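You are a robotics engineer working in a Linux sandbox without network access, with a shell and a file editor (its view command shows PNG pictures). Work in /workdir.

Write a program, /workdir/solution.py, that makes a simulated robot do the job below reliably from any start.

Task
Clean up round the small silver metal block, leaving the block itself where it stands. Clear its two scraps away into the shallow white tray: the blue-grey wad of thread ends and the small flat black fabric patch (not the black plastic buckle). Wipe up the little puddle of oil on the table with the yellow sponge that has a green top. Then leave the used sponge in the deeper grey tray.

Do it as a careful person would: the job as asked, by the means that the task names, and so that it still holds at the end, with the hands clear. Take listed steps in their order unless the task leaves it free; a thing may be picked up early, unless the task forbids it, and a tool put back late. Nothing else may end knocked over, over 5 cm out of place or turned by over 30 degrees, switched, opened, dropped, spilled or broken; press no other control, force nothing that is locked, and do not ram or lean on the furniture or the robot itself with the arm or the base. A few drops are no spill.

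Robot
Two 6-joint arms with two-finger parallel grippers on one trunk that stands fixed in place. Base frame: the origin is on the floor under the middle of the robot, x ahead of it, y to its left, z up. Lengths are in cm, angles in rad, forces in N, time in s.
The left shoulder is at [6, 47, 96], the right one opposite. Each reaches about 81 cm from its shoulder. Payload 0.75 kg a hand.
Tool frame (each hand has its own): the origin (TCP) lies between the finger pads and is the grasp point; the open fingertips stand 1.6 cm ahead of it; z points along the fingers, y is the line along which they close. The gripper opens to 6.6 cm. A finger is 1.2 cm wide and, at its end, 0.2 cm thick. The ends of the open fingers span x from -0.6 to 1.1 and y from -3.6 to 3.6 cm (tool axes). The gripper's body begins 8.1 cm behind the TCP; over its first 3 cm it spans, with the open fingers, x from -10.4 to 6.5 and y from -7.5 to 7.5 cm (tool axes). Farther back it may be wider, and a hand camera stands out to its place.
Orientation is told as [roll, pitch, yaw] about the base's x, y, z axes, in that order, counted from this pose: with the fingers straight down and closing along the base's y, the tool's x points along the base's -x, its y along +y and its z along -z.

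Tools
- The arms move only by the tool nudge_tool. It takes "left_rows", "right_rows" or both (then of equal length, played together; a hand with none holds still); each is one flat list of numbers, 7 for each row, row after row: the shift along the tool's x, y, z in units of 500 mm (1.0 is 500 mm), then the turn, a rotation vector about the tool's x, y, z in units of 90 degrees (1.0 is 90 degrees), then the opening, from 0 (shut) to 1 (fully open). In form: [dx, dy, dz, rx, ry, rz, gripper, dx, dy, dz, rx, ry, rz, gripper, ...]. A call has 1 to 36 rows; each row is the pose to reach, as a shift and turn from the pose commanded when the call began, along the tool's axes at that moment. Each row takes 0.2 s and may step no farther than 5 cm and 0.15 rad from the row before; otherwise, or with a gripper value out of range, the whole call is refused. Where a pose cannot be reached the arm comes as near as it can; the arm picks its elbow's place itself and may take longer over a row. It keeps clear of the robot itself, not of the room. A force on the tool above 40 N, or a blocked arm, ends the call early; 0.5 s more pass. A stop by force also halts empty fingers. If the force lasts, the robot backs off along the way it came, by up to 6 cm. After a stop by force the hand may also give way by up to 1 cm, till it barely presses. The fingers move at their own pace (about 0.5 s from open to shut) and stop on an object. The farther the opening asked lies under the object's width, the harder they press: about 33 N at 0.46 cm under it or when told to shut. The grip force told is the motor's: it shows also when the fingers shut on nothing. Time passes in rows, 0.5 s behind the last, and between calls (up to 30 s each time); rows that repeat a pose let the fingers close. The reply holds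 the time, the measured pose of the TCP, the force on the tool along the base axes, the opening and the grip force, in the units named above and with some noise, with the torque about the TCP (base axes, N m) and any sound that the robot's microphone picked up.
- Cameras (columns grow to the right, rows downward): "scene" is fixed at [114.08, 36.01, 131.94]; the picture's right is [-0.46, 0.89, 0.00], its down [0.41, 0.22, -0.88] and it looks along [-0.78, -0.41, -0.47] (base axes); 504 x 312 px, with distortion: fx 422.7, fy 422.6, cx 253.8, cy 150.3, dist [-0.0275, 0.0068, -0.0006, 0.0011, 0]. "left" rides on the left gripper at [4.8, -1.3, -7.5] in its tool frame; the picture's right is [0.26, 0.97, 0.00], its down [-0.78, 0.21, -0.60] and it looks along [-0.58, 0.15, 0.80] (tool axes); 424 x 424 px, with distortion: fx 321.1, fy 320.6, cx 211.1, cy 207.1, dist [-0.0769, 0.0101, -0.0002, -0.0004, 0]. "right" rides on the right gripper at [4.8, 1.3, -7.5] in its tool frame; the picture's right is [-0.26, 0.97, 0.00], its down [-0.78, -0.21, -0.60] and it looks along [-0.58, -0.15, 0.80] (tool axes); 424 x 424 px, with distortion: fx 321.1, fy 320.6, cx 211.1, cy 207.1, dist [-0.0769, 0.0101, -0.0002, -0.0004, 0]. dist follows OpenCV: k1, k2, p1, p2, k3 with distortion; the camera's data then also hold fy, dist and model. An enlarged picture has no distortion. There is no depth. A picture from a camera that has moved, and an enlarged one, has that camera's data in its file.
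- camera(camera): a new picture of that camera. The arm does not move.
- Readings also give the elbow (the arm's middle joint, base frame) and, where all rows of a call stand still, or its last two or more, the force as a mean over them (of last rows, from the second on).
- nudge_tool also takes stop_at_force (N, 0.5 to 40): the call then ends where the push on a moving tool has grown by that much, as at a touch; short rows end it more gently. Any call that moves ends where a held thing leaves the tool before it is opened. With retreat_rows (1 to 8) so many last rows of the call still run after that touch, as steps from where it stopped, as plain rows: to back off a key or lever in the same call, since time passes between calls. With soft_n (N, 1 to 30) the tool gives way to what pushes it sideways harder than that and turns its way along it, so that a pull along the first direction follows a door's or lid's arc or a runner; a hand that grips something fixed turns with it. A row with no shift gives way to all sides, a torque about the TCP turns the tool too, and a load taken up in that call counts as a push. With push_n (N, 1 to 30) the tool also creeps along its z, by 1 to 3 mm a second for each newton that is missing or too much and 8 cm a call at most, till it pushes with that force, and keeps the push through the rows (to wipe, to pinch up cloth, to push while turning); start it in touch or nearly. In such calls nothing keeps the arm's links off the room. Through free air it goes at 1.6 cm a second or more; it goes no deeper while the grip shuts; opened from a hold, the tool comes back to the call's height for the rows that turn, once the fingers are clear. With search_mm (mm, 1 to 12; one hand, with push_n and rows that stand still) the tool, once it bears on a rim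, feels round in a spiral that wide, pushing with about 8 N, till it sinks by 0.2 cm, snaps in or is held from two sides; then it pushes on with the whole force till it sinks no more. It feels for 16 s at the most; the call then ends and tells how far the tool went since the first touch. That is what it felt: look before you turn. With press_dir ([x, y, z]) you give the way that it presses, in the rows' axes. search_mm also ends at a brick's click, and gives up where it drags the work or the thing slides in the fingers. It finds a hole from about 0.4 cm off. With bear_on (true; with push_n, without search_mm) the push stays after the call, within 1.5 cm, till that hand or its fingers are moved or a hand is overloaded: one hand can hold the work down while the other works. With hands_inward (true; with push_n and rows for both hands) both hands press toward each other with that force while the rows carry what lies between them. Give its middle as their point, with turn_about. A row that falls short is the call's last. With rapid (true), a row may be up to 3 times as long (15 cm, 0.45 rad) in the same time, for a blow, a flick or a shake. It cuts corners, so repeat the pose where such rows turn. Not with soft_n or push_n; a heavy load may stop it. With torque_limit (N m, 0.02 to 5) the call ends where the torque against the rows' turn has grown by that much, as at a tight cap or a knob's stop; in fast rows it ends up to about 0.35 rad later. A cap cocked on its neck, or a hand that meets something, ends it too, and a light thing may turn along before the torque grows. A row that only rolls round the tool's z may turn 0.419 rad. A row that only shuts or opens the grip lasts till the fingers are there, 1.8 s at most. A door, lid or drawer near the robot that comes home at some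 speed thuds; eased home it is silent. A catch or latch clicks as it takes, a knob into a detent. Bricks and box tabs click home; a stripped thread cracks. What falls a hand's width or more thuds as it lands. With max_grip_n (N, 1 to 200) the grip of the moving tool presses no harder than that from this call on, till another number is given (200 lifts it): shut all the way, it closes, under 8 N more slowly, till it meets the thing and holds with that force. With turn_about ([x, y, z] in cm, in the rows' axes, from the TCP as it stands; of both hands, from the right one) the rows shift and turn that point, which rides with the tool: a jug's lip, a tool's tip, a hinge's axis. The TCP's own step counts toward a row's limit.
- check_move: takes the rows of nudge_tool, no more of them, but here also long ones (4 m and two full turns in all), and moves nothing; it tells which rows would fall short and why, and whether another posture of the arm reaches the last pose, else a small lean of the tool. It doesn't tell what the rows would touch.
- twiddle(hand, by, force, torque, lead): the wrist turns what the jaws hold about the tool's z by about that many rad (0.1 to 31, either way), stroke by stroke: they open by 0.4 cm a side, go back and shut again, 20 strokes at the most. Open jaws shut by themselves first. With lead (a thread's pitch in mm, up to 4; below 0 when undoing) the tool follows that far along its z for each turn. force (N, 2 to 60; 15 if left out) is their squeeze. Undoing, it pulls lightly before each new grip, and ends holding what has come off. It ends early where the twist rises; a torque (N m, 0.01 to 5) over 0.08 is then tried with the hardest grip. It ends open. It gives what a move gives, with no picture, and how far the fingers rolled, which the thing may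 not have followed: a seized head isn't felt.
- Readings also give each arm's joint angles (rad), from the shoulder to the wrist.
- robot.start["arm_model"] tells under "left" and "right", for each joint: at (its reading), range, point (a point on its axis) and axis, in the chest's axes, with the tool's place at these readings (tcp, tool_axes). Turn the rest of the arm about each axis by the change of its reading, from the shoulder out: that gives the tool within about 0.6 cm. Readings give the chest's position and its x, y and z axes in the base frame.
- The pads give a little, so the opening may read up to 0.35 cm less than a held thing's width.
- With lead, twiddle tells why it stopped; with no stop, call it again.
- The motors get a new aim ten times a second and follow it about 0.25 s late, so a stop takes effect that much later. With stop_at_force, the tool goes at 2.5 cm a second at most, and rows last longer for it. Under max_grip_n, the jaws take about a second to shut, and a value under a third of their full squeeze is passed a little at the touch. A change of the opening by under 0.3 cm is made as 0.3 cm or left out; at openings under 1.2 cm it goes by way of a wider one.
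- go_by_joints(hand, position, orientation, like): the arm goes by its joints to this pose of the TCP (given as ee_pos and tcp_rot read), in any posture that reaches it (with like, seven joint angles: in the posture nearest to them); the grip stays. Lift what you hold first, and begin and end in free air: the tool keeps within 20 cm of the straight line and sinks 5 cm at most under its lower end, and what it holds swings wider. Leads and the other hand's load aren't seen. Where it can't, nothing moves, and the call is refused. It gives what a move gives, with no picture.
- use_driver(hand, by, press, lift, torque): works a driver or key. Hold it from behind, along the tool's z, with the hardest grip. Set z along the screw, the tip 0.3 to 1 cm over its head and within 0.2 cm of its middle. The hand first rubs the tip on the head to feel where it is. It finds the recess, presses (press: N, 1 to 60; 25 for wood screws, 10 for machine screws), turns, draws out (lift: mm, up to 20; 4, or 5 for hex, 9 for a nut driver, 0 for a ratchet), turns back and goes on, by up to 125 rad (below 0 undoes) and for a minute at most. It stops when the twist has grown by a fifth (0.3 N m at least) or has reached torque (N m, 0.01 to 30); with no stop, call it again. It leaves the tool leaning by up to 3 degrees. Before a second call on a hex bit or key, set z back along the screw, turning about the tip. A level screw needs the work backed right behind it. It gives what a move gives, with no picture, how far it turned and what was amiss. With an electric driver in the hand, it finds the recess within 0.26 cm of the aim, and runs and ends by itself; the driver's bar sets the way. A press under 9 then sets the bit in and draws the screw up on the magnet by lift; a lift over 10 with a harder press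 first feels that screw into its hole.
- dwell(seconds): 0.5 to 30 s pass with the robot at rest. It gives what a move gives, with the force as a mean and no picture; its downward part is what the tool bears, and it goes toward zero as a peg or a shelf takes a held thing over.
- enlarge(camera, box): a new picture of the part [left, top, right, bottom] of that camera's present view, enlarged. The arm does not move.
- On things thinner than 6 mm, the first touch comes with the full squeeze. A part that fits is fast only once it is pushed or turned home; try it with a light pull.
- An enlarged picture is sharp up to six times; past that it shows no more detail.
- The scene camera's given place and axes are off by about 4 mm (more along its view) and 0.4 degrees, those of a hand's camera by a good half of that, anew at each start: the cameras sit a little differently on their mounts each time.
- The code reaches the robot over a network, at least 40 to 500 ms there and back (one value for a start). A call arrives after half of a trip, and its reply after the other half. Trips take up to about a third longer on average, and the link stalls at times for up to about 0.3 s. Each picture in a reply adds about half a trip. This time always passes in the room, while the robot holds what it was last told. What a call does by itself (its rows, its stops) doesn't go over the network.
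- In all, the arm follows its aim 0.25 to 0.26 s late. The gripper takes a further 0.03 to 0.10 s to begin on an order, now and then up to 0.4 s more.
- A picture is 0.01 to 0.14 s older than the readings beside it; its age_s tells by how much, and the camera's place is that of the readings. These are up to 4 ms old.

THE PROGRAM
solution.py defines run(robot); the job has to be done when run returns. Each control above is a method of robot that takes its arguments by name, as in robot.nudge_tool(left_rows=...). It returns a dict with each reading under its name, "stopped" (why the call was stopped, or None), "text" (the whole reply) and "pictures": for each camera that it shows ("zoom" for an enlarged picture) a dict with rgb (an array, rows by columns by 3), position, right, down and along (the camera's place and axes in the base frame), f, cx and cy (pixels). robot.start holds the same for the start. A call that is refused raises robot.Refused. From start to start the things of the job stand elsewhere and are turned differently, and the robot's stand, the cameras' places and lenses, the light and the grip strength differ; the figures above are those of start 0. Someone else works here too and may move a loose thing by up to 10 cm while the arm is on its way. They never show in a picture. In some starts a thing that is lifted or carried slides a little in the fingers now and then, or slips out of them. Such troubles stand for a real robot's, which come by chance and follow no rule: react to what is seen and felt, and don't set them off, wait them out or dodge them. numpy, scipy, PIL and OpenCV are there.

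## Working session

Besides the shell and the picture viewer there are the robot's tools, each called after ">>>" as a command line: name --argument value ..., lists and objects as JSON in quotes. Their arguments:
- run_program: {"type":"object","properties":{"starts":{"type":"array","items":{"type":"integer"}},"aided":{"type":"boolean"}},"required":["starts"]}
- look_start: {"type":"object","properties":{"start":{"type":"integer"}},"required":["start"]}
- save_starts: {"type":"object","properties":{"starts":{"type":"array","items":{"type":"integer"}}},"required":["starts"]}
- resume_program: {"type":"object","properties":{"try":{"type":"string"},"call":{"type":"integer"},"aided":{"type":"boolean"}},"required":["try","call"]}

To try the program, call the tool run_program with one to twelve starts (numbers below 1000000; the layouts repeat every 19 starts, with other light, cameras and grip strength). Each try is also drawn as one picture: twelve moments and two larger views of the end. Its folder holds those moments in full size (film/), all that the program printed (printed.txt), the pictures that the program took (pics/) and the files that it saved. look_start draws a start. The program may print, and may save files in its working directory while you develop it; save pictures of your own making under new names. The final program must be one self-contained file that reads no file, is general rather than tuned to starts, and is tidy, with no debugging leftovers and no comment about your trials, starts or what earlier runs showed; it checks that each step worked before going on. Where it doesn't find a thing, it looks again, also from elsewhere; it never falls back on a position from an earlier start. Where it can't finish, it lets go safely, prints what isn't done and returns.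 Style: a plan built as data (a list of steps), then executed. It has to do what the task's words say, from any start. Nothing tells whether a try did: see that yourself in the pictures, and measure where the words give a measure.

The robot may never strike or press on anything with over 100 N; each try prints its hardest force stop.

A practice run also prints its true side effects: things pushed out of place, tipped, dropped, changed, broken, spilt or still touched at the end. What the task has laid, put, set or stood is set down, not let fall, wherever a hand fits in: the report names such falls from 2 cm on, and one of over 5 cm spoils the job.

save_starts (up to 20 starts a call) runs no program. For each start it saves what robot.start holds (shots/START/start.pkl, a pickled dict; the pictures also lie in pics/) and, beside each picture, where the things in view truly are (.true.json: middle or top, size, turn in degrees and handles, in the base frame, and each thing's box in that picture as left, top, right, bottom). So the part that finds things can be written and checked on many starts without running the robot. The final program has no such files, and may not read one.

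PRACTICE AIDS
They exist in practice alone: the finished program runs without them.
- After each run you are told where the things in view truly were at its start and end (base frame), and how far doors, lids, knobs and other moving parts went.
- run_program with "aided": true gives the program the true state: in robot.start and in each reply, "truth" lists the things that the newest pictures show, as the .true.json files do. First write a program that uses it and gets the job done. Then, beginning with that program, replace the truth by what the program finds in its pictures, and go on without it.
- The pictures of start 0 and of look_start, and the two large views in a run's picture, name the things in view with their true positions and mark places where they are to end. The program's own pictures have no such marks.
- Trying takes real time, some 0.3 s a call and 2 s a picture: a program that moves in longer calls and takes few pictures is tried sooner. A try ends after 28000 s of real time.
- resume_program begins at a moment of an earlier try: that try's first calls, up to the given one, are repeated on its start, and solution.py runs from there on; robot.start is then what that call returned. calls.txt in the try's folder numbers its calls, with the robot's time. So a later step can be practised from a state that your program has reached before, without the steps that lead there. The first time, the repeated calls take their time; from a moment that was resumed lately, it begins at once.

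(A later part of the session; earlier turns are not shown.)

```bash
cd /workdir; cat src/c_shot.py src/d_kin.py
```

```text
# ---------------------------------------------------------------- pictures

# What a fit tells: the thing's shift and turn from a pose, their covariance, and how much of it matched.
Sighting = namedtuple('Sighting', 'kind pose offset covariance quality seen')


class Shot:
    """An undistorted picture, with its colours counted from the table's, seen from a given place."""

    def __init__(self, picture, camera, position, axes, robot_parts, things):
        self.camera, self.position, self.axes = camera, position, axes
        self.focal = np.array([picture['f'], picture.get('fy', picture['f'])])
        self.centre = np.array([picture['cx'], picture['cy']])
        rgb = picture['rgb']
        if 'dist' in picture:
            lens = np.array([[self.focal[0], 0, self.centre[0]], [0, self.focal[1], self.centre[1]], [0, 0, 1]])
            rgb = cv2.undistort(rgb, lens, np.array(picture['dist'], float))
        self.height, self.width = rgb.shape[:2]
        self.hidden, self.things = self.covered(robot_parts), things
        rgb = rgb.astype(np.float32)
        smooth = cv2.GaussianBlur(rgb, (0, 0), 1.0) + 8
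        table = self.table_colour(smooth, self.hidden | self.covered(things.values()))
        self.rgb = rgb / (table - 8)
        log = np.log(smooth / table)
        self.tones = np.dstack([log.mean(2), log[..., 0] - log[..., 1], log[..., 2] - log[..., 1]])
        self.maps = {}

    def table_colour(self, rgb, taken):
        """The table is the bluest of the bright things in the work area."""
        area = self.covered([np.array([[x, y, TABLE] for x in np.linspace(*WORK_AREA[0], 30)
                                       for y in np.linspace(*WORK_AREA[1], 60)])]) > taken
        pixels = rgb[area] if area.sum() > 500 else rgb.reshape(-1, 3)
        pixels = pixels[pixels[:, 1] > 0.65 * np.percentile(pixels[:, 1], 90)]
        blueness = pixels[:, 2] / pixels[:, 0]
        return np.median(pixels[blueness >= np.percentile(blueness, 60)], axis=0)

    def depth(self, points):
        return (points - self.position) @ self.axes[:, 2]

    def project(self, points):
        local = (points - self.position) @ self.axes
        return self.centre + self.focal * local[..., :2] / np.maximum(local[..., 2:], 0.3)

    def scale(self, point):
        """Pixels per cm at a point."""
        return self.focal[0] / max(self.depth(point), 3.0)

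    def covered(self, bodies):
        """Mask of convex bodies, each given by its points."""
        mask = np.zeros((self.height, self.width), np.uint8)
        for points in bodies:
            points = points[self.depth(points) > 0.5]
            if len(points) > 2:
                corners = np.clip(self.project(points), -2e4, 2e4).round().astype(np.int32)
                cv2.fillConvexPoly(mask, cv2.convexHull(corners), 1)
        return mask

    def likeness(self, colour):
        if colour not in self.maps:
            low, high = np.array(COLOURS[colour], np.float32).T
            excess = (self.tones - np.clip(self.tones, low, high)) / np.float32(COLOUR_SLACK)
            self.maps[colour] = np.exp(-0.5 * (excess ** 2).sum(2))
        return self.maps[colour]

    def feature(self, mix, blur):
        key = (mix, round(blur, 1))
        if key not in self.maps:
            self.maps[key] = cv2.GaussianBlur(self.rgb @ np.float32(mix), (0, 0), key[1])
        return self.maps[key]

    def clear(self, kind):
        """Mask of where neither the robot nor other things stand in the way of a kind of thing."""
        if kind.hidden_by not in self.maps:
            blocked = self.hidden | self.covered(self.things[name] for name in self.things.keys() & kind.hidden_by)
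            for colour in COLOURS.keys() & kind.hidden_by:
                blocked |= cv2.morphologyEx(np.uint8(self.likeness(colour) > 0.6), cv2.MORPH_OPEN, np.ones((3, 3)))
            clear = 1 - cv2.dilate(blocked, np.ones((5, 5))).astype(np.float32)
            clear[:3] = clear[-3:] = clear[:, :3] = clear[:, -3:] = 0
            self.maps[kind.hidden_by] = clear
        return self.maps[kind.hidden_by]

    @staticmethod
    def sample(image, pixels):
        flat = np.float32(pixels).reshape(-1, pixels.shape[-2], 2)
        return cv2.remap(image, flat, None, cv2.INTER_LINEAR).reshape(pixels.shape[:-1])

    def lined(self, edge, pixels, outward):
        """How far the lining of an edge shows a step inward of some pixels and not a step outward."""
        if edge.lining is None:
            return np.ones(pixels.shape[:-1])
        inner, outer = (self.sample(self.likeness(edge.lining), pixels + side * outward) for side in (-1, 1))
        return 0.15 + 0.85 * inner * (1 - outer)

    def outline(self, points, side, count):
        """Evenly spread points on the outline of a convex body, with their outward normals in the picture."""
        pixels = self.project(points)
        order = cv2.convexHull(np.float32(pixels), returnPoints=False)[:, 0]
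        order = np.append(order, order[0])
        steps = np.diff(pixels[order], axis=0)
        lengths = np.linalg.norm(steps, axis=1) + 1e-9
        ends = np.cumsum(lengths)
        at = (np.arange(count) + 0.5) / count * ends[-1]
        part = np.searchsorted(ends, at)
        rest = (ends[part] - at) / lengths[part]
        first, second = points[order[part]], points[order[part + 1]]
        share = rest * self.depth(second) / (rest * self.depth(second) + (1 - rest) * self.depth(first))
        spots = second + share[:, None] * (first - second)
        normals = steps[part, ::-1] * [1, -1] / lengths[part, None]
        keep = self.depth(spots) > 2.0
        if side:
            outward = np.cross(second - first, UP)
            outward *= np.sign(np.sum(outward * (spots - points.mean(0)), 1))[:, None]
            view = (self.position - spots) / np.linalg.norm(self.position - spots, axis=1)[:, None]
            keep &= side * np.sum(outward * view, 1) > 0.08 * np.linalg.norm(outward, axis=1)
        return spots[keep], normals[keep]

    def share_in_view(self, kind, pose):
        body = placed(kind.body, pose)
        if self.depth(body).min() < 1.0:
            return 0.0
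        return self.sample(self.clear(kind), self.project(self.outline(body, 0, 48)[0][None])).sum() / 48

    def colour_share(self, kind, pixels):
        weight = self.sample(self.clear(kind), pixels)
        return (weight * self.sample(self.likeness(kind.colour), pixels)).sum(1) / (weight.sum(1) + 1)

    def search(self, kind, centre, plane, radius, step, turns):
        """The best few scores (about 0 to 1) and poses of a thing, shifted in a plane and turned from a centre pose."""
        line = np.arange(-round(radius / step), round(radius / step) + 1) * step
        shifts = np.stack(np.meshgrid(line, line), -1).reshape(-1, 1, 2) @ plane
        scale = self.scale(centre[:3])
        gap = float(np.clip(0.4 * step * scale, 1.2, 8.0))
        found = [(0.0, centre)]
        for pose in (pose_at(centre[:3], centre[3] + angle, centre[4:]) for angle in turns):
            if self.depth(placed(kind.body, pose)).min() < 2.0:
                continue
            matched, seen, total = 0.0, 0.0, 0
            for edge in kind.edges:
                spots, normals = self.outline(placed(edge.points, pose), edge.side, 48)
                if len(spots):
                    pixels = self.project(spots + shifts)
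                    image, weight = self.feature(edge.mix, 0.6 * gap), self.sample(self.clear(kind), pixels)
                    rise = self.sample(image, pixels - gap * normals) - self.sample(image, pixels + gap * normals)
                    matched += (weight * self.lined(edge, pixels, 2 * gap * normals) * np.tanh(rise / 0.25)).sum(1)
                    seen += weight.sum(1)
                    total += len(spots)
            within = self.colour_share(kind, self.project(placed(kind.spots, pose) + shifts))
            score = matched / (0.7 * seen + 0.3 * total + 1e-6) * (0.25 + 0.75 * within)
            if kind.colour not in PALE:
                spots, normals = self.outline(placed(kind.body, pose), 0, 24)
                score *= 1 - 0.8 * self.colour_share(kind, self.project(spots + shifts) + scale * normals)
            found += [(score[k], shifted(pose, shifts[k, 0])) for k in np.argsort(-score)[:12]]
        best = []
        for score, pose in sorted(found, key=lambda place: -place[0])[:60]:
            if not any(same_place(pose, other, 1.2, 15 * DEG) for _, other in best):
                best.append((score, pose))
        return best[:4]

    def edge_points(self, kind, position, axes, reach):
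        """Points of a thing's edges, their normals and where the picture shows each; also the share in view."""
        found, total, seen = [], 0, 0
        along = np.arange(-reach - 1.5, reach + 1.6, 0.5)
        for edge in kind.edges:
            spots, normals = self.outline(edge.points @ axes.T + position, edge.side, 120)
            total += len(spots)
            if len(spots):
                keep = self.sample(self.clear(kind), self.project(spots)) > 0.9
                spots, normals = spots[keep], normals[keep]
            if not len(spots):
                continue
            seen += len(spots)
            pixels = self.project(spots)
            rays = pixels[:, None] + along[:, None] * normals[:, None]
            profile = self.sample(self.feature(edge.mix, 0.8), rays)
            rise = (profile[:, :-4] - profile[:, 4:]) * self.lined(edge, rays[:, 2:-2], 4 * normals[:, None])
            peak = np.argmax(rise * np.exp(-0.5 * (along[2:-2] / reach) ** 2), 1).clip(1, rise.shape[1] - 2)
            before, top, after = (rise[np.arange(len(spots)), peak + k] for k in (-1, 0, 1))
            fine = np.clip(0.5 * (before - after) / np.minimum(before - 2 * top + after, -1e-6), -1, 1)
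            shown = pixels + (along[2:-2][peak] + 0.5 * fine)[:, None] * normals
            found.append(np.hstack([spots, normals, shown])[top > 0.08])
        found = np.vstack(found + [np.zeros((0, 7))])
        return found[:, :3], found[:, 3:5], found[:, 5:], seen, total

    def fit(self, kind, pose):
        """Fit a thing's edges in all six degrees of freedom, starting from a pose."""
        scale = self.scale(pose[:3])
        noise = np.hypot(0.4, kind.slack * scale)
        prior = np.diag(1 / np.array([3, 3, 1.0, 3 * DEG, 3 * DEG, 20 * DEG]) ** 2)
        offset = np.zeros(6)
        for span in (0.7, 0.6, 0.45, 0.3, 0.3, 0.2, 0.15, 0.15):
            reach = max(2.0, span * scale)
            position, axes = pose[:3] + offset[:3], turn(offset[3:]) @ attitude(pose)
            spots, normals, shown, seen, total = self.edge_points(kind, position, axes, reach)
            if len(spots) < 12:
                return None
            pixels = self.project(spots)
            miss = np.sum((shown - pixels) * normals, 1)
            slope = np.stack([np.sum((self.project(spots + 0.01 * d) - pixels) * normals, 1) / 0.01
                              for d in np.eye(3)], 1)
            slope = np.hstack([slope, np.cross(spots - position, slope)])
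            change = np.zeros(6)
            for _ in range(4):
                rest = miss - slope @ change
                weight = 1 / (1 + (rest / max(noise, 0.3 * reach)) ** 2) * 16 / total / noise ** 2
                information = slope.T @ (weight[:, None] * slope)
                change = np.linalg.solve(information + prior, slope.T @ (weight * miss) - prior @ offset)
            offset = offset + change
        covariance = np.linalg.inv(information + 0.02 * prior)
        offset = covariance @ (information + prior) @ offset
        return Sighting(kind, pose, offset, covariance, np.sum(np.abs(rest) < 2 * noise) / seen, seen / total)


# ---------------------------------------------------------------- kinematics

SHOULDERS = {'left': np.array([6.0, 47.0, 96.0]), 'right': np.array([6.0, -47.0, 96.0])}
UPPER_ARM, FOREARM, HAND = 30.594, 30.0, 20.0


def tilted(azimuth, tilt):
    """Tool axes with the fingers closing level and pointing down, but leaning out toward an azimuth."""
    return about_z(azimuth) @ about_y(np.pi - tilt)


def elbow_and_wrist(hand, joints):
    plane = about_z(joints[0])
    elbow = SHOULDERS[hand] + UPPER_ARM * plane @ about_y(joints[1])[:, 2]
    return elbow, elbow + FOREARM * plane @ about_y(joints[1] + joints[2])[:, 2]


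def forward(hand, joints):
    """Tool position and axes for the joints: swing, shoulder, elbow, forearm roll, wrist bend and spin."""
    swing, shoulder, elbow, roll, bend, spin = joints
    axes = about_z(swing) @ about_y(shoulder + elbow) @ about_z(roll) @ about_y(bend) @ about_z(spin)
    return elbow_and_wrist(hand, joints)[1] + HAND * axes[:, 2], axes


def inverse(hand, position, axes):
    """The joints for a tool pose, with the elbow up; a pose out of reach gives a straight arm."""
    wrist = position - HAND * axes[:, 2] - SHOULDERS[hand]
    reach, slope = np.linalg.norm(wrist), np.arctan2(np.hypot(wrist[0], wrist[1]), wrist[2])
    swing = np.arctan2(wrist[1], wrist[0])
    shoulder = slope - np.arccos(min(1, (UPPER_ARM ** 2 + reach ** 2 - FOREARM ** 2) / (2 * UPPER_ARM * reach)))
    forearm = slope + np.arccos(min(1, (FOREARM ** 2 + reach ** 2 - UPPER_ARM ** 2) / (2 * FOREARM * reach)))
    rest = (about_z(swing) @ about_y(forearm)).T @ axes
    return np.array([swing, shoulder, forearm - shoulder, np.arctan2(rest[1, 2], rest[0, 2]),
                     np.arccos(np.clip(rest[2, 2], -1, 1)), np.arctan2(rest[2, 1], -rest[2, 0])])


def strain(joints):
    """How awkward a posture is: below 1 it is clear of a straight arm, a straight wrist and the joints' ends."""
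    _, shoulder, elbow, roll, bend, spin = joints
    return max(0.0, (0.85 - elbow) / 0.5, (elbow - 2.4) / 0.35, (0.65 - bend) / 0.4, (bend - 1.8) / 0.25,
               (abs(roll) - 1.8) / 0.7, (abs(spin) - 2.3) / 0.5, (shoulder - 1.2) / 0.17)


def read_pose(reply, hand):
    axes = Rotation.from_euler('xyz', reply[hand + '_tcp_rot']).as_matrix() @ about_y(np.pi)
    return np.array(reply[hand + '_ee_pos'], float), axes


def picture_pose(picture):
    axes = Rotation.from_matrix(np.column_stack([picture['right'], picture['down'], picture['along']]))
    return np.array(picture['position'], float), axes.as_matrix()


def displaced(pose, error):
    """A position and axes after a shift and a turn."""
    return pose[0] + error[:3], turn(error[3:]) @ pose[1]
```

```bash
cd /workdir; cat src/e_world.py src/f_eyes.py
```

```text
# ---------------------------------------------------------------- what is known

SCENE_ERROR = np.array([0.5] * 3 + [0.4 * DEG] * 3)
MOUNT_ERROR = np.array([0.22] * 3 + [0.25 * DEG] * 3)
JOINT_ERROR = np.array([1.2, 1.5, 1.8, 2.0, 2.2, 2.5]) * DEG
DRIFT_ERROR = np.array([0.3] * 3 + [0.5 * DEG] * 3)     # what the joints' errors leave unexplained
DRIFT_LENGTH = 60.0                                     # travel over which the drift changes
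FIT_ERROR = 0.03
SURPRISE = 30.0                                         # squared Mahalanobis distance that is not believed


class World:
    """A Kalman filter over the poses of the things and the errors of the cameras and the arms."""

    def __init__(self, start):
        self.mean, self.covariance, self.slots = np.zeros(0), np.zeros((0, 0)), {}
        self.kinds = dict(KINDS)
        self.lying, self.touched = set(), set()
        self.held = {}
        self.joints, self.opening = {}, {}
        self.mounts = {'scene': picture_pose(start['pictures']['scene'])}
        self.reset('scene', 0, SCENE_ERROR)
        for hand in SHOULDERS:
            (tool, tool_axes), (lens, lens_axes) = read_pose(start, hand), picture_pose(start['pictures'][hand])
            self.mounts[hand] = (lens - tool) @ tool_axes, tool_axes.T @ lens_axes
            self.joints[hand] = inverse(hand, tool, tool_axes)
            self.reset(hand + ' mount', 0, MOUNT_ERROR)
            self.reset(hand + ' joints', 0, JOINT_ERROR)
            self.reset(hand + ' drift', 0, DRIFT_ERROR)
        self.note(start)

    def __getitem__(self, name):
        return self.mean[self.slots[name]]

    def reset(self, name, value, spread):
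        if name not in self.slots:
            self.slots[name] = len(self.mean) + np.arange(len(spread))
            self.mean = np.pad(self.mean, (0, len(spread)))
            self.covariance = np.pad(self.covariance, (0, len(spread)))
        slots = self.slots[name]
        self.mean[slots] = value
        self.covariance[slots] = self.covariance[:, slots] = 0
        self.loosen(name, spread)

    def loosen(self, name, spread):
        self.covariance[self.slots[name], self.slots[name]] += np.square(spread)

    def jostle(self, name, spread):
        """Note that a thing may have shifted a little."""
        self.loosen(name, [spread, spread, 0, 0.1 * spread, 0, 0])

    def lay(self, name, pose, spread):
        """Note that a thing lies about at a pose."""
        height, lean = (0.3, 6 * DEG) if pose[4:].any() else (0.04, 0)
        self.reset(name, pose, [spread, spread, height, min(0.15 * spread, 0.5), lean, lean])
        self.lying.add(name)

    def note(self, reply):
        """Take in the readings after a move."""
        for hand in SHOULDERS:
            before, now = forward(hand, self.joints[hand]), read_pose(reply, hand)
            travel = np.linalg.norm(now[0] - before[0]) + HAND * np.linalg.norm(turn_between(before[1], now[1]))
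            kept, slots = np.exp(-travel / DRIFT_LENGTH), self.slots[hand + ' drift']
            self.mean[slots] *= kept
            self.covariance[slots] *= kept
            self.covariance[:, slots] *= kept
            self.loosen(hand + ' drift', DRIFT_ERROR * np.sqrt(1 - kept ** 2))
            self.joints[hand], self.opening[hand] = inverse(hand, *now), reply[hand + '_grip_width']

    def tool(self, hand, joints=None):
        """Where a tool truly is, at the present readings or at others."""
        joints = self.joints[hand] if joints is None else joints
        return displaced(forward(hand, joints + self[hand + ' joints']), self[hand + ' drift'])

    def joints_for(self, hand, position, axes):
        """The readings at which a tool truly has a pose."""
        return inverse(hand, *displaced((position, axes), -self[hand + ' drift'])) - self[hand + ' joints']

    def lens(self, camera):
        if camera == 'scene':
            return displaced(self.mounts[camera], self[camera])
        (tool, tool_axes), (lens, axes) = self.tool(camera), displaced(self.mounts[camera], self[camera + ' mount'])
        return tool + tool_axes @ lens, tool_axes @ axes

    def body(self, name):
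        return placed(self.kinds[name].body, self[name])

    def robot_parts(self, camera):
        """Convex bodies that wrap the arms and what they hold."""
        parts, cube = [], slab(9, 9, -4.5, 4.5, 2, 2)
        for hand in SHOULDERS:
            position, axes = self.tool(hand)
            finger = FINGER_COVER - [0, (OPEN - self.opening[hand]) / 2, 0]
            own = [finger, finger * [1, -1, 1]] + ([self.held[hand]] if hand in self.held else [])
            if hand != camera:
                elbow, wrist = elbow_and_wrist(hand, self.joints[hand])
                parts += [np.vstack([cube + elbow, cube + end]) for end in (wrist, SHOULDERS[hand])]
                own.append(HAND_COVER)
            parts += [points @ axes.T + position for points in own]
        return parts

    def support(self, name, point):
        """Height of the surface on which a thing at a point would lie."""
        heights = [self[other][2] + (TRAY_FLOOR if 'tray' in other else KINDS[other].size[2])
                   for other in self.lying & BEARERS.get(name, set())
                   if outside(point, self[other], KINDS[other].size) < 0]
        return max(heights, default=TABLE)

    def touch(self, point):
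        """Note that fingers are at work at a point."""
        for name in self.lying - {'block'}:
            if outside(point, self[name], KINDS[name].size) < 5:
                self.jostle(name, 0.6)

    def ground(self, points, margin, but=()):
        """Height of the tallest thing within a margin of each of some points."""
        heights = np.full(points.shape[:-1], TABLE)
        for name in self.lying - set(but):
            pose, size = self[name], self.kinds[name].size
            away = outside(points, pose, size)
            top = np.where(away < -0.6 - margin, TRAY_FLOOR, size[2]) if 'tray' in name else size[2]
            heights = np.where(away < margin, np.maximum(heights, pose[2] + top), heights)
        return heights

    def linearised(self, predict, names):
        value = predict()
        slope = np.zeros((len(value), len(self.mean)))
        slots = np.concatenate([self.slots[name] for name in names])
        for slot in slots[self.covariance[slots, slots] > 0]:
            self.mean[slot] += 1e-5
            slope[:, slot] = (predict() - value) / 1e-5
            self.mean[slot] -= 1e-5
        return value, slope

    def update(self, predict, names, measured, noise):
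        """Take in a measurement, unless it is too surprising."""
        prior = self.mean.copy()
        for _ in range(2):
            value, slope = self.linearised(predict, names)
            news = measured - value - slope @ (prior - self.mean)
            spread = slope @ self.covariance @ slope.T + noise
            gain = np.linalg.solve(spread, slope @ self.covariance).T
            self.mean = prior + gain @ news
        if news @ np.linalg.solve(spread, news) > SURPRISE:
            self.mean = prior
            return False
        self.covariance -= gain @ spread @ gain.T
        return True

    def seeming(self, shot, name, pose):
        """A function that tells how far from a pose a thing should seem in a shot, and the states it rests on."""
        def predict():
            (lens, axes), thing = self.lens(shot.camera), self[name]
            seen = shot.axes @ axes.T
            return np.append(shot.position + seen @ (thing[:3] - lens) - pose[:3],
                             turn_between(attitude(pose), seen @ attitude(thing)))
        errors = [''] if shot.camera == 'scene' else [' mount', ' joints', ' drift']
        return predict, [name] + [shot.camera + error for error in errors]

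    def doubt(self, shot, name):
        """Covariance of where a thing should seem to be in a shot."""
        slope = self.linearised(*self.seeming(shot, name, self[name]))[1]
        return slope @ self.covariance @ slope.T

    def observe(self, shot, name, sighting):
        kind = self.kinds[name] = sighting.kind
        noise = sighting.covariance + np.diag(np.repeat([FIT_ERROR, 2 * kind.slack / kind.size[1]], 3) ** 2)
        believed = self.update(*self.seeming(shot, name, sighting.pose), sighting.offset, noise)
        shot.position, shot.axes = self.lens(shot.camera)
        return believed

    def calibrate_mount(self, hand, picture):
        """Learn how a hand's camera sits from where it sees its own open fingers."""
        shot = Shot(picture, hand, *self.lens(hand), [], {})
        shot.position, shot.axes = self.mounts[hand]
        sighting = shot.fit(FINGERS, pose_at(np.zeros(3)))
        if sighting is None or sighting.quality < 0.6:
            return False

        def predict():
            lens, axes = displaced(self.mounts[hand], self[hand + ' mount'])
            return np.append(shot.position - shot.axes @ axes.T @ lens, turn_between(axes, shot.axes))
        return self.update(predict, [hand + ' mount'], sighting.offset, sighting.covariance)


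# ---------------------------------------------------------------- looking

LEVEL = np.eye(3)[:2]
MIDDLE = np.append(np.mean(WORK_AREA, axis=1), TABLE)
EVERYWHERE = 56.0       # radius of a search that takes in the whole work area
NEARBY = 14.0           # radius of a search for a thing that was moved or dropped
LEANS = [size * DEG * heading(angle)[:2] for size in (16, 32) for angle in np.arange(0, 360, 45) * DEG]
OIL_GRID = 0.15

# What is asked of a sighting: how far round a place to search at least, and the shares that match and that show.
Demand = namedtuple('Demand', 'radius quality seen')
TARGET = Demand(2.5, 0.65, 0.15)
LANDMARK = Demand(1.0, 0.7, 0.3)
FIND = Demand(0.8, 0.68, 0.3)
LEANING = Demand(0.8, 0.8, 0.5)
CERTAIN = 0.92          # a share of matching edges that no rival sighting is likely to beat


def evidence(sighting):
    """The share of a thing's outline that matches, less twice the share that shows and does not."""
    return sighting.seen * (3 * sighting.quality - 2)


def area(points):
    """The area that some points of the oil's grid stand for."""
    return len(points) * OIL_GRID ** 2


class Eyes:
    """Takes pictures, finds things in them and keeps the world up to date."""

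    def __init__(self, robot, world):
        self.robot, self.world = robot, world

    def shot(self, camera, picture):
        world = self.world
        return Shot(picture, camera, *world.lens(camera), world.robot_parts(camera),
                    {name: world.body(name) for name in world.lying})

    def take(self, camera):
        return self.shot(camera, self.robot.camera(camera=camera)['pictures'][camera])

    def overview(self):
        """The first picture of the scene, which serves to aim enlarged ones."""
        return self.shot('scene', self.robot.start['pictures']['scene'])

    def zoom(self, point, radius):
        """An enlarged picture of the scene round a point."""
        whole = self.overview()
        size = np.array([whole.width, whole.height])
        half = size * min(0.5, max(radius * whole.scale(point[:3]) / whole.width, 0.09))
        middle = np.clip(whole.project(point[:3]), half, size - half)
        box = [int(value) for value in np.append(middle - half, middle + half)]
        return self.shot('scene', self.robot.enlarge(camera='scene', box=box)['pictures']['zoom'])

    def closer(self, shot, point, radius):
        return self.zoom(point, radius) if shot.camera == 'scene' else shot

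    @staticmethod
    def match(shot, kind, demand, score, pose):
        """The sighting that a search's result leads to, if it is good enough."""
        sighting = shot.fit(kind, pose) if score > 0.25 else None
        return sighting if sighting and sighting.quality > demand.quality and sighting.seen > demand.seen else None

    def track(self, shot, name, demand):
        """Whether a shot shows a thing about where it is thought to be."""
        world = self.world
        kind, pose = world.kinds[name], world[name]
        if shot.share_in_view(kind, pose) < demand.seen:
            return False
        across = np.linalg.svd((pose[:3] - shot.position)[None])[2][1:]
        doubt = world.doubt(shot, name)
        radius = np.clip(3 * np.sqrt(np.linalg.eigvalsh(across @ doubt[:3, :3] @ across.T)[-1]), demand.radius, 8.0)
        count = 1 + min(int(np.sqrt(doubt[5, 5]) / (2 * DEG)), 12)
        found = shot.search(kind, pose, across, radius, max(0.25, radius / 14), np.arange(-count, count + 1) * 5 * DEG)
        sighting = self.match(shot, kind, demand, *found[0])
        if sighting is None:
            return False
        world.jostle(name, 0.03)
        believed = world.observe(shot, name, sighting)
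        if demand is TARGET and not believed:
            world.loosen(name, [1.0, 1.0, 0.05, 10 * DEG, 0, 0])
            return world.observe(shot, name, sighting)
        return believed

    def look(self, hand, name=None):
        """Learn where a hand is from what its camera shows, and tell whether it shows one thing in its place."""
        shot = self.take(hand)
        for other in KINDS:
            if other != name and other in self.world.lying:
                self.track(shot, other, LANDMARK)
        return name in self.world.lying and self.track(shot, name, TARGET)

    def candidates(self, shot, name, centre, radius):
        """Scores and poses of the places round a centre where a shot may show a thing, the best first."""
        kind, found = self.world.kinds[name], []
        tile = 14.0 if shot.camera == 'scene' and radius > NEARBY else 7.0
        line = np.arange(-np.ceil(radius / tile - 0.5), np.ceil(radius / tile - 0.5) + 1) * tile
        yaws = np.arange(0, 180, 15 if kind.size[0] < 9 else 7.5) * DEG
        (near, far), (right, left) = WORK_AREA
        for middle in (np.array([centre[0] + x, centre[1] + y, TABLE]) for x in line for y in line):
            if not (near - 3 < middle[0] < far + 3 and right - 3 < middle[1] < left + 3):
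                continue
            if shot.covered([middle + slab(tile, tile, 0, 1, 0.1, 0.1)]).any():
                score, pose = shot.search(kind, pose_at(middle), LEVEL, tile / 2, 0.7, yaws)[0]
                pose = self.rested(shot, name, pose)
                if np.linalg.norm(pose[:2] - centre[:2]) < radius and self.is_free(name, pose):
                    found.append((score, pose))
        return sorted(found, key=lambda candidate: -candidate[0])

    def is_free(self, name, pose):
        """Whether a thing could lie at a pose, as far as the others of its sort go."""
        world = self.world
        return all(outside(pose, world[other], KINDS[other].size) > 1 or abs(pose[2] - world[other][2]) > 2.5
                   for other in world.lying - {name} if (other in STANDING) == (name in STANDING))

    @staticmethod
    def lifted(shot, name, pose, height):
        """Where a thing that seems to have a pose would be if its underside were at a height."""
        sight = shot.position - pose[:3] - KINDS[name].size[2] / 2 * UP
        return shifted(pose, (height - pose[2]) * sight / sight[2])

    def rested(self, shot, name, pose):
        """A pose on the table, moved along the line of sight onto whatever stands in that line."""
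        world = self.world
        for height in sorted((world.support(name, world[other]) for other in world.lying), reverse=True):
            if world.support(name, self.lifted(shot, name, pose, height)) >= height:
                return self.lifted(shot, name, pose, height)
        return pose

    def propped(self, shot, name, pose):
        """A leaning pose, moved along the line of sight until its lowest corner rests on the table or in a tray."""
        corner = min(placed(self.world.kinds[name].body, pose), key=lambda point: point[2])
        return self.lifted(shot, name, pose, min(self.world.support(name, corner), TABLE + TRAY_FLOOR)
                           + pose[2] - corner[2])

    def sighting_at(self, shot, kind, pose):
        found = shot.search(kind, pose, LEVEL, FIND.radius, 0.2, np.arange(-4, 5, 2) * DEG)
        return shot, self.match(shot, kind, FIND, *found[0])

    def leaning_sightings(self, shot, name, pose):
        """Sightings of a thing that leans on something near a pose."""
        kind, yaws = self.world.kinds[name], np.arange(0, 180, 10) * DEG
        found = [shot.search(kind, self.propped(shot, name, pose_at(pose[:3], 0, lean)), LEVEL, 2.8, 0.4, yaws)[0]
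                 for lean in LEANS]
        for score, pose in sorted(found, key=lambda place: -place[0])[:4]:
            for _ in range(4):
                if sighting := shot.fit(kind, pose):
                    axes = turn(sighting.offset[3:]) @ attitude(pose)
                    lean = np.cross(UP, axes[:, 2])[:2] / np.sinc(np.arccos(min(axes[2, 2], 1)) / np.pi)
                    yaw = turn_between(np.eye(3), turn([*-lean, 0]) @ axes)[2]
                    pose = self.propped(shot, name, pose_at(pose[:3] + sighting.offset[:3], yaw, lean))
            if np.linalg.norm(pose[4:]) > 8 * DEG:
                yield shot, self.match(shot, kind, LEANING, score, pose)

    def sightings_near(self, shot, name, candidates):
        """Close shots of the best of some candidates, each with a sighting of the thing, turned any way, or None."""
        known, touched = self.world.kinds[name], name in self.world.touched
        for centre in [pose for score, pose in candidates[:3] if score > 0.3]:
            close = self.closer(shot, centre, 8 + known.size[0] / 2)
            for kind in [known] + [shape for shape in SHAPES.get(name, ()) if touched and shape is not known]:
                found = close.search(kind, centre, LEVEL, max(3.0, kind.size[1] / 3), 0.4, np.arange(0, 180, 4) * DEG)
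                yield from (self.sighting_at(close, kind, pose) for score, pose in found
                            if score > 0.6 * found[0][0] and self.is_free(name, pose))
            if touched:
                yield from self.leaning_sightings(close, name, centre)

    def adopt(self, name, sightings):
        """Take the best of some sightings for a thing's place, if there is any; an earlier one has the edge."""
        world, best = self.world, None
        for shot, sighting in sightings:
            if sighting and (best is None or evidence(sighting) > evidence(best[2]) + 0.08):
                best = shot, name, sighting
                if sighting.quality > CERTAIN:
                    break
        if best is None:
            return False
        if name in world.lying and same_place(best[2].pose, world[name], 1.2, 6 * DEG) and world.observe(*best):
            return True
        world.lay(name, best[2].pose, 4.0)
        return world.observe(*best)

    def find(self, shot, name, centre, radius):
        """Whether a shot shows a thing anywhere round a centre."""
        return self.adopt(name, self.sightings_near(shot, name, self.candidates(shot, name, centre, radius)))

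    def find_again(self, name):
        """Whether the scene shows a thing in its place or, if that place is in view, near it."""
        def sightings():
            close = self.zoom(pose, 8 + half)
            yield self.sighting_at(close, kind, pose)
            if close.share_in_view(kind, pose) > 0.5:
                wide = self.zoom(pose, NEARBY + half)
                yield from self.sightings_near(wide, name, self.candidates(wide, name, pose, NEARBY))

        kind, pose, half = self.world.kinds[name], self.world[name], KINDS[name].size[0] / 2
        self.world.jostle(name, 0.2)
        return self.adopt(name, sightings())

    def find_block(self, shot):
        """Whether a shot shows the block under the two scraps, which are far easier to spot."""
        def sightings():
            for _, seeming in self.candidates(shot, 'wad', MIDDLE, EVERYWHERE)[:3]:
                top = self.lifted(shot, 'wad', seeming, TABLE + kind.size[2])
                close = self.closer(shot, top, 14)
                scraps = np.array([close.search(KINDS[name], top, LEVEL, 9.0, 0.5, np.arange(0, 180, 10) * DEG)[0][1]
                                   for name in SCRAPS])
                under = pose_at([*scraps.mean(0)[:2], TABLE], np.arctan2(*(scraps[0] - scraps[1])[1::-1]))
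                for _, pose in close.search(kind, under, LEVEL, 3.0, 0.3, np.arange(-48, 49, 3) * DEG):
                    if outside(scraps, pose, kind.size).max() < -1.2:
                        yield self.sighting_at(close, kind, pose)

        kind = KINDS['block']
        return self.adopt('block', sightings())

    def bare(self, shot, points):
        """Which of some points of the table a shot shows, with nothing in the way."""
        things = [placed(self.world.kinds[name].body * [1.1, 1.1, 1.05], self.world[name]) for name in self.world.lying]
        return shot.sample(np.float32(1 - (shot.hidden | shot.covered(things))), shot.project(points)) > 0.9

    def oil(self, shot, centre, radius):
        """The points of the oiliest stretch of table round a centre."""
        line = np.arange(-radius, radius + 0.01, OIL_GRID)
        grid = np.stack(np.meshgrid(centre[0] + line, centre[1] + line, [TABLE]), -1)[:, :, 0]
        pixels = shot.project(grid)
        oily = np.uint8(self.bare(shot, grid) & (shot.sample(shot.likeness('oil'), pixels) > 0.5))
        count, labels = cv2.connectedComponents(cv2.morphologyEx(oily, cv2.MORPH_OPEN, np.ones((2, 2))))
        tint = np.minimum(shot.sample(shot.tones[..., 2].copy(), pixels), 0)
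        weights = np.bincount(labels.ravel(), tint.ravel() ** 4)
        return grid[labels == (1 + np.argmax(weights[1:]) if count > 1 else -1)]
```

```bash
cd /workdir; cat src/g_arm.py src/h_choose.py
```

```text
# ---------------------------------------------------------------- moving

PLAY = np.array([1.5, 19.0, 7.0, 1.5, 2.5, 2.0]) / 1000    # how far friction lets each joint trail its command
JOINT_RANGE = np.array([(-3.0, 3.0), (-1.0, 1.4), (0.25, 2.8), (-2.6, 2.6), (0.15, 2.1), (-2.9, 2.9)]).T
MOST_ROWS, LONGEST_ROW = 36, 4.5
SAFE_HEIGHT = TABLE + 8.0                                  # above this a hand meets nothing


def sag(joints):
    """What has to be added to a command to make up for the arm's weight."""
    return np.array([0, 0.009 - 0.031 * np.sin(joints[1]), 0, 0, 0, 0])


def hand_points(position, axes, opening):
    """The points of a hand that can meet things on the table; the first four are the fingertips."""
    y = opening / 2
    fingers = [(1.1, y + 0.3, 1.6), (-0.6, y + 0.3, 1.6), (1.5, y + 1.0, -0.5), (1.7, y + 1.4, -1.5),
               (1.9, y + 1.8, -2.5), (2.2, y + 2.3, -4.0), (2.5, y + 2.7, -5.5)]
    camera = [(6.5, side, z) for side in (0.5, 1.9, 3.3) for z in (-6.5, -7.8, -9.0)] + [(5.2, 2.0, -6.0)]
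    body = [(3.5, 7.5, -8.1), (3.5, 6.0, -8.1), (3.5, 4.5, -8.1), (4.0, 2.0, -13.0), (-10.4, 3.0, -8.1)]
    half = np.array(fingers + camera + body)
    return np.stack([half, half * [1, -1, 1]], 1).reshape(-1, 3) @ axes.T + position


def poses_between(start, end, step):
    """Evenly spaced tool poses on the straight way from one to another."""
    shift, rotation = end[0] - start[0], turn_between(start[1], end[1])
    count = int(np.ceil(max(np.linalg.norm(shift) / step, np.linalg.norm(rotation) / 0.1, 0.5)))
    return [displaced(start, np.append(shift, rotation) * k / count) for k in range(1, count + 1)]


class Arm:
    """Moves one tool to true poses, allowing for the errors of its readings and the friction of its joints."""

    def __init__(self, robot, world, hand):
        self.robot, self.world, self.hand = robot, world, hand
        self.lead = np.zeros(6)     # how far the command lies ahead of the readings
        self.grip = 1.0

    @property
    def pose(self):
        return self.world.tool(self.hand)

    @property
    def opening(self):
        return self.world.opening[self.hand]

    def send(self, rows, **options):
        reply = self.robot.nudge_tool(**{self.hand + '_rows': [float(value) for row in rows for value in row]},
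                                      **options)
        self.world.note(reply)
        mishap = reply['stopped'] or next((key for key in reply if 'out of reach' in key), None)
        if mishap:
            self.lead = np.zeros(6)
            kind = Slip if 'left the tool' in mishap else Overload if 'force' in mishap else Trouble
            raise kind(f'the {self.hand} arm was stopped: {mishap}')
        return reply

    def drive(self, path, touching=False):
        """Run through postures.  Friction alone can look like an overload, so in free air the arm tries again."""
        for _ in range(2):
            try:
                return self.follow(path, touching)
            except Overload:
                if touching:
                    return None
                path = path[np.argmin(np.linalg.norm(path - self.world.joints[self.hand], axis=1)):]
        return self.follow(path, touching)

    def follow(self, path, touching):
        """Send the rows for some postures; while touching, what holds the joints back is not taken for friction."""
        before = self.world.joints[self.hand]
        aims, turned, lead = [before + self.lead + sag(before)], before, np.clip(self.lead, -2 * PLAY, 2 * PLAY)
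        for joints in path:
            way, moves = np.sign(joints - turned), np.abs(joints - turned) > 1.5e-3
            lead, turned = np.where(moves, way * np.maximum(way * lead, PLAY), lead), np.where(moves, joints, turned)
            aims.append(joints + lead + sag(joints))
        poses = [forward(self.hand, aims[0])]
        for aim in aims[1:]:
            poses += poses_between(poses[-1], forward(self.hand, aim), LONGEST_ROW)
        poses.append(poses[-1])
        for first in range(0, len(poses) - 1, MOST_ROWS):
            origin, axes = poses[first]
            self.send([[*(pose[0] - origin) @ axes / 50, *turn_between(axes, pose[1]) @ axes / (np.pi / 2), self.grip]
                       for pose in poses[first + 1:first + 1 + MOST_ROWS]])
        after = self.world.joints[self.hand]
        self.lead = aims[-1] - after - sag(after)
        if not touching:
            far = (after - before) * np.sign(lead) > 0.03
            self.lead = np.where(far, np.sign(lead) * PLAY, np.clip(self.lead, -1.5 * PLAY, 1.5 * PLAY))

    def line(self, *poses, step=2.0, touching=False):
        """Move the tool on straight lines through poses; where the arm cannot, it goes by its joints instead."""
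        corners, start = [self.pose, *poses], self.world.joints[self.hand]
        path = [self.world.joints_for(self.hand, *pose)
                for first, second in zip(corners, corners[1:]) for pose in poses_between(first, second, step)]
        if max(map(strain, path)) > max(1.25, strain(start)):
            path = np.linspace(start, np.clip(path[-1], *JOINT_RANGE), len(path) + 2)[1:]
        self.drive(path, touching)

    def settle(self, position, axes, tolerance, step=1.0):
        """Move the tool to a pose in free air, and correct it until it is there."""
        for _ in range(6):
            self.line((position, axes), step=step)
            if np.linalg.norm(self.pose[0] - position) < tolerance:
                return

    def centre(self, position, axes, tolerance):
        """Correct the tool's place along the line on which the fingers close, and nothing else."""
        for _ in range(5):
            miss = (position - self.pose[0]) @ axes[:, 1]
            if abs(miss) < tolerance:
                return
            self.line((self.pose[0] + miss * axes[:, 1], self.pose[1]))

    def lower(self, position, axes, tolerance=0.15):
        """Bring the tool straight down to a pose; returns how far above it the tool was held up."""
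        for _ in range(8):
            height = self.pose[0][2] - position[2]
            if height < tolerance:
                break
            self.line((position + max(0.0, height - 1.2) * UP, axes), step=0.5, touching=True)
            if height - (self.pose[0][2] - position[2]) < 0.2 * min(height, 1.2) and self.lead[1] > 1.7 * PLAY[1]:
                break
        return self.pose[0][2] - position[2]

    def rise(self, position, axes, tolerance=0.3):
        """Bring the tool straight up to a pose."""
        for _ in range(3):
            if self.pose[0][2] < position[2] - tolerance:
                self.line((position, axes), step=0.7)

    def raised(self, joints):
        """A posture with the shoulder lifted until the whole hand is at a safe height."""
        joints = joints.copy()
        for _ in range(3):
            position, axes = self.world.tool(self.hand, joints)
            lack = max(0.0, SAFE_HEIGHT - hand_points(position, axes, OPEN)[:, 2].min())
            joints[1] -= lack / np.linalg.norm((position - SHOULDERS[self.hand])[:2])
        return joints

    def travel(self, position, axes):
        """Swing the empty hand to a pose by its joints, at a safe height."""
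        start, end = self.world.joints[self.hand], self.world.joints_for(self.hand, position, axes)
        path = np.linspace(start, end, 2 + int(np.max(np.abs(end - start) * [2, 2, 1.5, 1, 1, 1]) / 0.09))
        self.drive([self.raised(joints) for joints in path] + [end])

    def set_grip(self, opening, force=200):
        """Move the fingers; returns the force with which they then press."""
        self.grip = opening / OPEN
        return self.send([[0, 0, 0, 0, 0, 0, self.grip]] * 3, max_grip_n=force)[self.hand + '_gripper_force']


# ---------------------------------------------------------------- choosing grasps and ways

# How a thing is taken: the gaps between the fingertips and its underside and the turns of the hand from its long
# side, the better first; the best tilt of the hand; how far the fingers open beyond its width; the grip force; and
# the least opening with the thing well in the grip.
Handling = namedtuple('Handling', 'gaps turns tilt room force least_width')
HANDLING = {
    'wad': Handling((0.9, 1.6), (0, 10, -10, 20, -20, 30, -30), 35, 1.6, 10, 0.8),
    'patch': Handling((0.0,), (0, 5, -5, 90, 85, 95), 20, 1.4, 8, 2.8),
    'sponge': Handling((1.0, 1.6), (0,), 45, 0.1, 9, 2.9),
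}
Grasp = namedtuple('Grasp', 'cost hand turn tilt gap')
Hold = namedtuple('Hold', 'name grasp offset')      # offset: the middle of the thing's underside in the tool frame
Way = namedtuple('Way', 'cost poses')               # the poses through which a held thing goes once it is down
NO_WAY = Way(np.inf, [])
TILTS = range(0, 51, 5)
NEAR_LOOK, FAR_LOOK = (5.5, 4.0), (11.0, 9.0)       # how far behind and above a grasp the hand looks at it
NUDGE = 0.7                                         # how far a finger pushes the sponge into line
CLEARANCE = 2.0                                     # under a carried thing
OVALS = ((2.6, 1.2), (1.4, 1.4))                    # half lengths and widths of what the sponge rubs, the better first
PRESS = 0.5                                         # how far the sponge is aimed below the table top


def grasp_pose(name, pose, grasp):
    """The tool pose that puts the finger pads on the middle of a thing's sides."""
    azimuth, cos, sin = pose[3] + grasp.turn, np.cos(grasp.tilt), np.sin(grasp.tilt)
    height = grasp.gap + 1.6 * cos + 1.1 * sin
    ahead = min((height - 0.4 * sin - (grasp.gap + KINDS[name].size[2]) / 2) / cos, 1.5) * sin - 0.4 * cos
    lean = lean_of(pose)
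    return pose[:3] + lean @ (height * UP - ahead * heading(azimuth)), lean @ tilted(azimuth, grasp.tilt)


def grasp_opening(name, grasp):
    return min(OPEN, KINDS[name].size[int(abs(np.cos(grasp.turn)) > 0.7)] + HANDLING[name].room)


def hold_of(name, pose, grasp, tool):
    """How a thing sits in the hand once the fingers have shut on it and drawn it to their middle."""
    return Hold(name, grasp, (pose[:3] - tool[0]) @ tool[1] * [1, 0, 1])


def tool_for(hold, pose):
    """The tool pose that brings a held thing to a pose."""
    axes = tilted(pose[3] + hold.grasp.turn, hold.grasp.tilt)
    return pose[:3] - axes @ hold.offset, axes


def backed(pose, offset):
    """A tool pose drawn back and raised."""
    return pose[0] - offset[0] * np.cross(pose[1][:, 1], UP) + offset[1] * UP, pose[1]


def hand_clearance(world, tool, name, grasp):
    """How far a hand at a thing stays above the table and the other things; its fingertips may come closer."""
    points = hand_points(*tool, grasp_opening(name, grasp))
    gaps = points[:, 2] - world.ground(points, 0.7, [name])
    return min(gaps[4:].min(), gaps[:4].min() + 1.0)


def worst_strain(world, hand, tools):
    return max(strain(world.joints_for(hand, *tool)) for tool in tools)


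def look_out(world, hand, tool):
    """The farthest pose behind a grasp from which the hand can come straight to it."""
    near = backed(tool, NEAR_LOOK)
    way = [near] + poses_between(near, backed(tool, FAR_LOOK), 1.5)
    return [pose for k, pose in enumerate(way) if k == 0 or worst_strain(world, hand, way[1:k + 1]) < 1][-1]


def effort(load, gap):
    """The cost of a strain below 1 and of a gap under the hand."""
    return load ** 2 / (1.4 - load) + max(0, 1 - gap) + 2 * max(0, 0.5 - gap)


def grasps(world, hand, name, pose, tilts):
    """The best way in which a hand can take a thing at a pose, for each lean that has one."""
    handling = HANDLING[name]
    for tilt in tilts:
        found = []
        for gap, (rank, angle), flip in product(handling.gaps, enumerate(handling.turns), (0, 180)):
            cost = 0.08 * rank + abs(tilt - handling.tilt) / 40 + 4 * (gap - handling.gaps[0])
            grasp = Grasp(cost, hand, (angle + flip) * DEG, tilt * DEG, gap)
            tool = grasp_pose(name, pose, grasp)
            beside = [(tool[0] + side * NUDGE * tool[1][:, 1] + UP, tool[1]) for side in (1, -1) if name == 'sponge']
            load = worst_strain(world, hand, [tool, backed(tool, (0, 4)), backed(tool, NEAR_LOOK), *beside])
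            clearance = hand_clearance(world, tool, name, grasp) if load < 1 else 0
            if clearance > 0.2:
                found.append(grasp._replace(cost=cost + effort(load, clearance) + 2 * abs(tool[1][2, 1])))
        yield from sorted(found)[:1]


def footprint(name):
    """Points round the underside of a thing."""
    length, width, _ = KINDS[name].size
    return np.vstack([ring(length * share, width, 0.5, 0) for share in (0.4, 1)])


def carry_path(world, hold, start, end):
    """The tool poses that carry a held thing level from above one pose to above another, clear of the rest."""
    tools = [tool_for(hold, pose_at([*pose[:2], TABLE], pose[3])) for pose in (start, end)]
    tools[1:] = poses_between(*tools, 2.0)
    underside = footprint(hold.name) @ tilted(hold.grasp.turn, hold.grasp.tilt) + hold.offset
    points = np.vstack([np.vstack([underside @ axes.T + position, hand_points(position, axes, OPEN)])
                        for position, axes in tools])
    lift = np.max(world.ground(points, 1.2, [hold.name]) - points[:, 2]) + CLEARANCE
    return [backed(tool, (0, lift)) for tool in tools]


def best_way(world, hold, start, ways):
    """Of some ways, the best that the hand can follow with its thing, coming from a pose if one is given."""
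    hand, rated, best = hold.grasp.hand, [], NO_WAY
    for cost, poses in ways:
        first = tool_for(hold, poses[0])
        if worst_strain(world, hand, [first]) < 1:
            tools = [tool_for(hold, pose) for pose in poses[::2]]
            load = worst_strain(world, hand, tools + [backed(first, (0, 4))])
            gap = min(hand_clearance(world, tool, hold.name, hold.grasp) for tool in tools) if load < 1 else 0
            if gap > 0.1:
                swing = 0 if start is None else abs(wrap(poses[0][3] - start[3]))
                rated.append(Way(cost + effort(load, gap) + 0.25 * swing, poses))
    for cost, poses in sorted(rated, key=lambda way: way.cost)[:200]:
        if cost < best.cost:
            path = carry_path(world, hold, poses[0] if start is None else start, poses[0])
            load = worst_strain(world, hand, path)
            if load < max(1.0, worst_strain(world, hand, path[:1]) + 0.05) and cost + 0.5 * load ** 2 < best.cost:
                best = Way(cost + 0.5 * load ** 2, poses)
    return best


def journey_cost(world, hold, start, legs):
    """The cost of taking a held thing through the legs of a journey, each of them a list of ways."""
    way = best_way(world, hold, start, legs[0])
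    return way.cost + (journey_cost(world, hold, way.poses[-1], legs[1:]) if way.poses and legs[1:] else 0)


def first_hold(world, name, grasp):
    return hold_of(name, world[name], grasp, grasp_pose(name, world[name], grasp))


def best_grasp(world, hands, name, legs):
    """The grasp that suits a thing and the journey ahead of it best, if there is any."""
    best = Grasp(np.inf, None, 0, 0)
    for grasp in sorted(grasp for hand in hands for grasp in grasps(world, hand, name, world[name], TILTS)):
        if grasp.cost < best.cost:
            cost = grasp.cost + journey_cost(world, first_hold(world, name, grasp), world[name], legs)
            best = grasp._replace(cost=cost) if cost < best.cost else best
    return best if best.hand else None


def fitting_tilts(world, hand, name, legs):
    """The two leans of a hand that suit a thing's journey best, wherever it begins."""
    holds = {tilt: first_hold(world, name, Grasp(0, hand, 0, tilt * DEG, HANDLING[name].gaps[0])) for tilt in TILTS}
    costs = {tilt: journey_cost(world, hold, None, legs) + abs(tilt - HANDLING[name].tilt) / 40
             for tilt, hold in holds.items()}
    return [tilt for tilt in sorted(costs, key=costs.get)[:2] if costs[tilt] < np.inf]


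def room_round(world, name, pose, but=()):
    """The gap between a thing at a pose and the other things."""
    rim = placed(footprint(name), pose)
    return min([outside(rim, world[other], KINDS[other].size).min()
                for other in world.lying - {name, *but}], default=np.inf)


def margin_in(world, name, pose, tray):
    """The gap between a thing at a pose and the inside of a tray's wall."""
    return -outside(placed(footprint(name), pose), world[tray], np.array(KINDS[tray].size) - 1.2).max()


def tray_ways(world, name, tray):
    """Places for a thing in a tray; the first scrap keeps to one end, to leave room for the second."""
    first = name in SCRAPS and all(margin_in(world, scrap, world[scrap], tray) < 0 for scrap in SCRAPS if scrap != name)
    ways = []
    for x, y, angle in product(range(-5, 6), range(-3, 4), range(0, 360, 10)):
        pose = pose_at(placed(np.array([x, y, TRAY_FLOOR]), world[tray]), world[tray][3] + angle * DEG)
        margin = margin_in(world, name, pose, tray)
        if margin > 0.7:
            margin = min(margin, room_round(world, name, pose, [tray]) - 0.5)
            ways.append(Way(0.8 * max(0, 2.3 - margin) ** 2 + 0.2 * first * (5 - abs(x)), [pose]))
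    return ways


def table_ways(world, name, hand, tilts, puddle):
    """Places on the bare, dry table from which a hand can take a thing at one of some leans."""
    ways = []
    for x, y, angle in product(range(44, 60, 3), range(-18, 19, 3), range(0, 180, 15)):
        pose = pose_at([x, y, TABLE], angle * DEG)
        room = min(room_round(world, name, pose), outside(puddle, pose, KINDS[name].size).min(initial=np.inf))
        for grasp in sorted(grasps(world, hand, name, pose, tilts if room > 1.5 else []))[:1]:
            cost = 2 * grasp.cost + 0.2 * max(0, 4 - room) + 0.02 * np.linalg.norm((pose - world[name])[:2])
            ways += [Way(cost, [pose_at(pose[:3], pose[3] + flip)]) for flip in (0, np.pi)]
    return ways


def wiping_ways(world, oil):
    """Ovals in which the sponge rubs over some points of the table."""
    ways, middle = [], (oil.min(0) + oil.max(0)) / 2 - PRESS * UP
    phases = np.linspace(-np.pi, np.pi, 13)
    circle = np.column_stack([np.cos(phases), np.sin(phases), np.zeros_like(phases)])
    for (rank, oval), x, y, yaw in product(enumerate(OVALS), (-1.5, 0, 1.5), (-0.8, 0, 0.8), np.arange(36) * 10 * DEG):
        poses = [pose_at(point, yaw) for point in placed(circle * [*oval, 0] + [x, y, 0], pose_at(middle, yaw))]
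        room = min(room_round(world, 'sponge', pose) for pose in poses[::2])
        if room > 1:
            ways.append(Way(0.6 * rank + 0.3 * max(0, 3 - room) ** 2 + 0.25 * abs(x) + 0.6 * abs(y), poses))
    return ways
```

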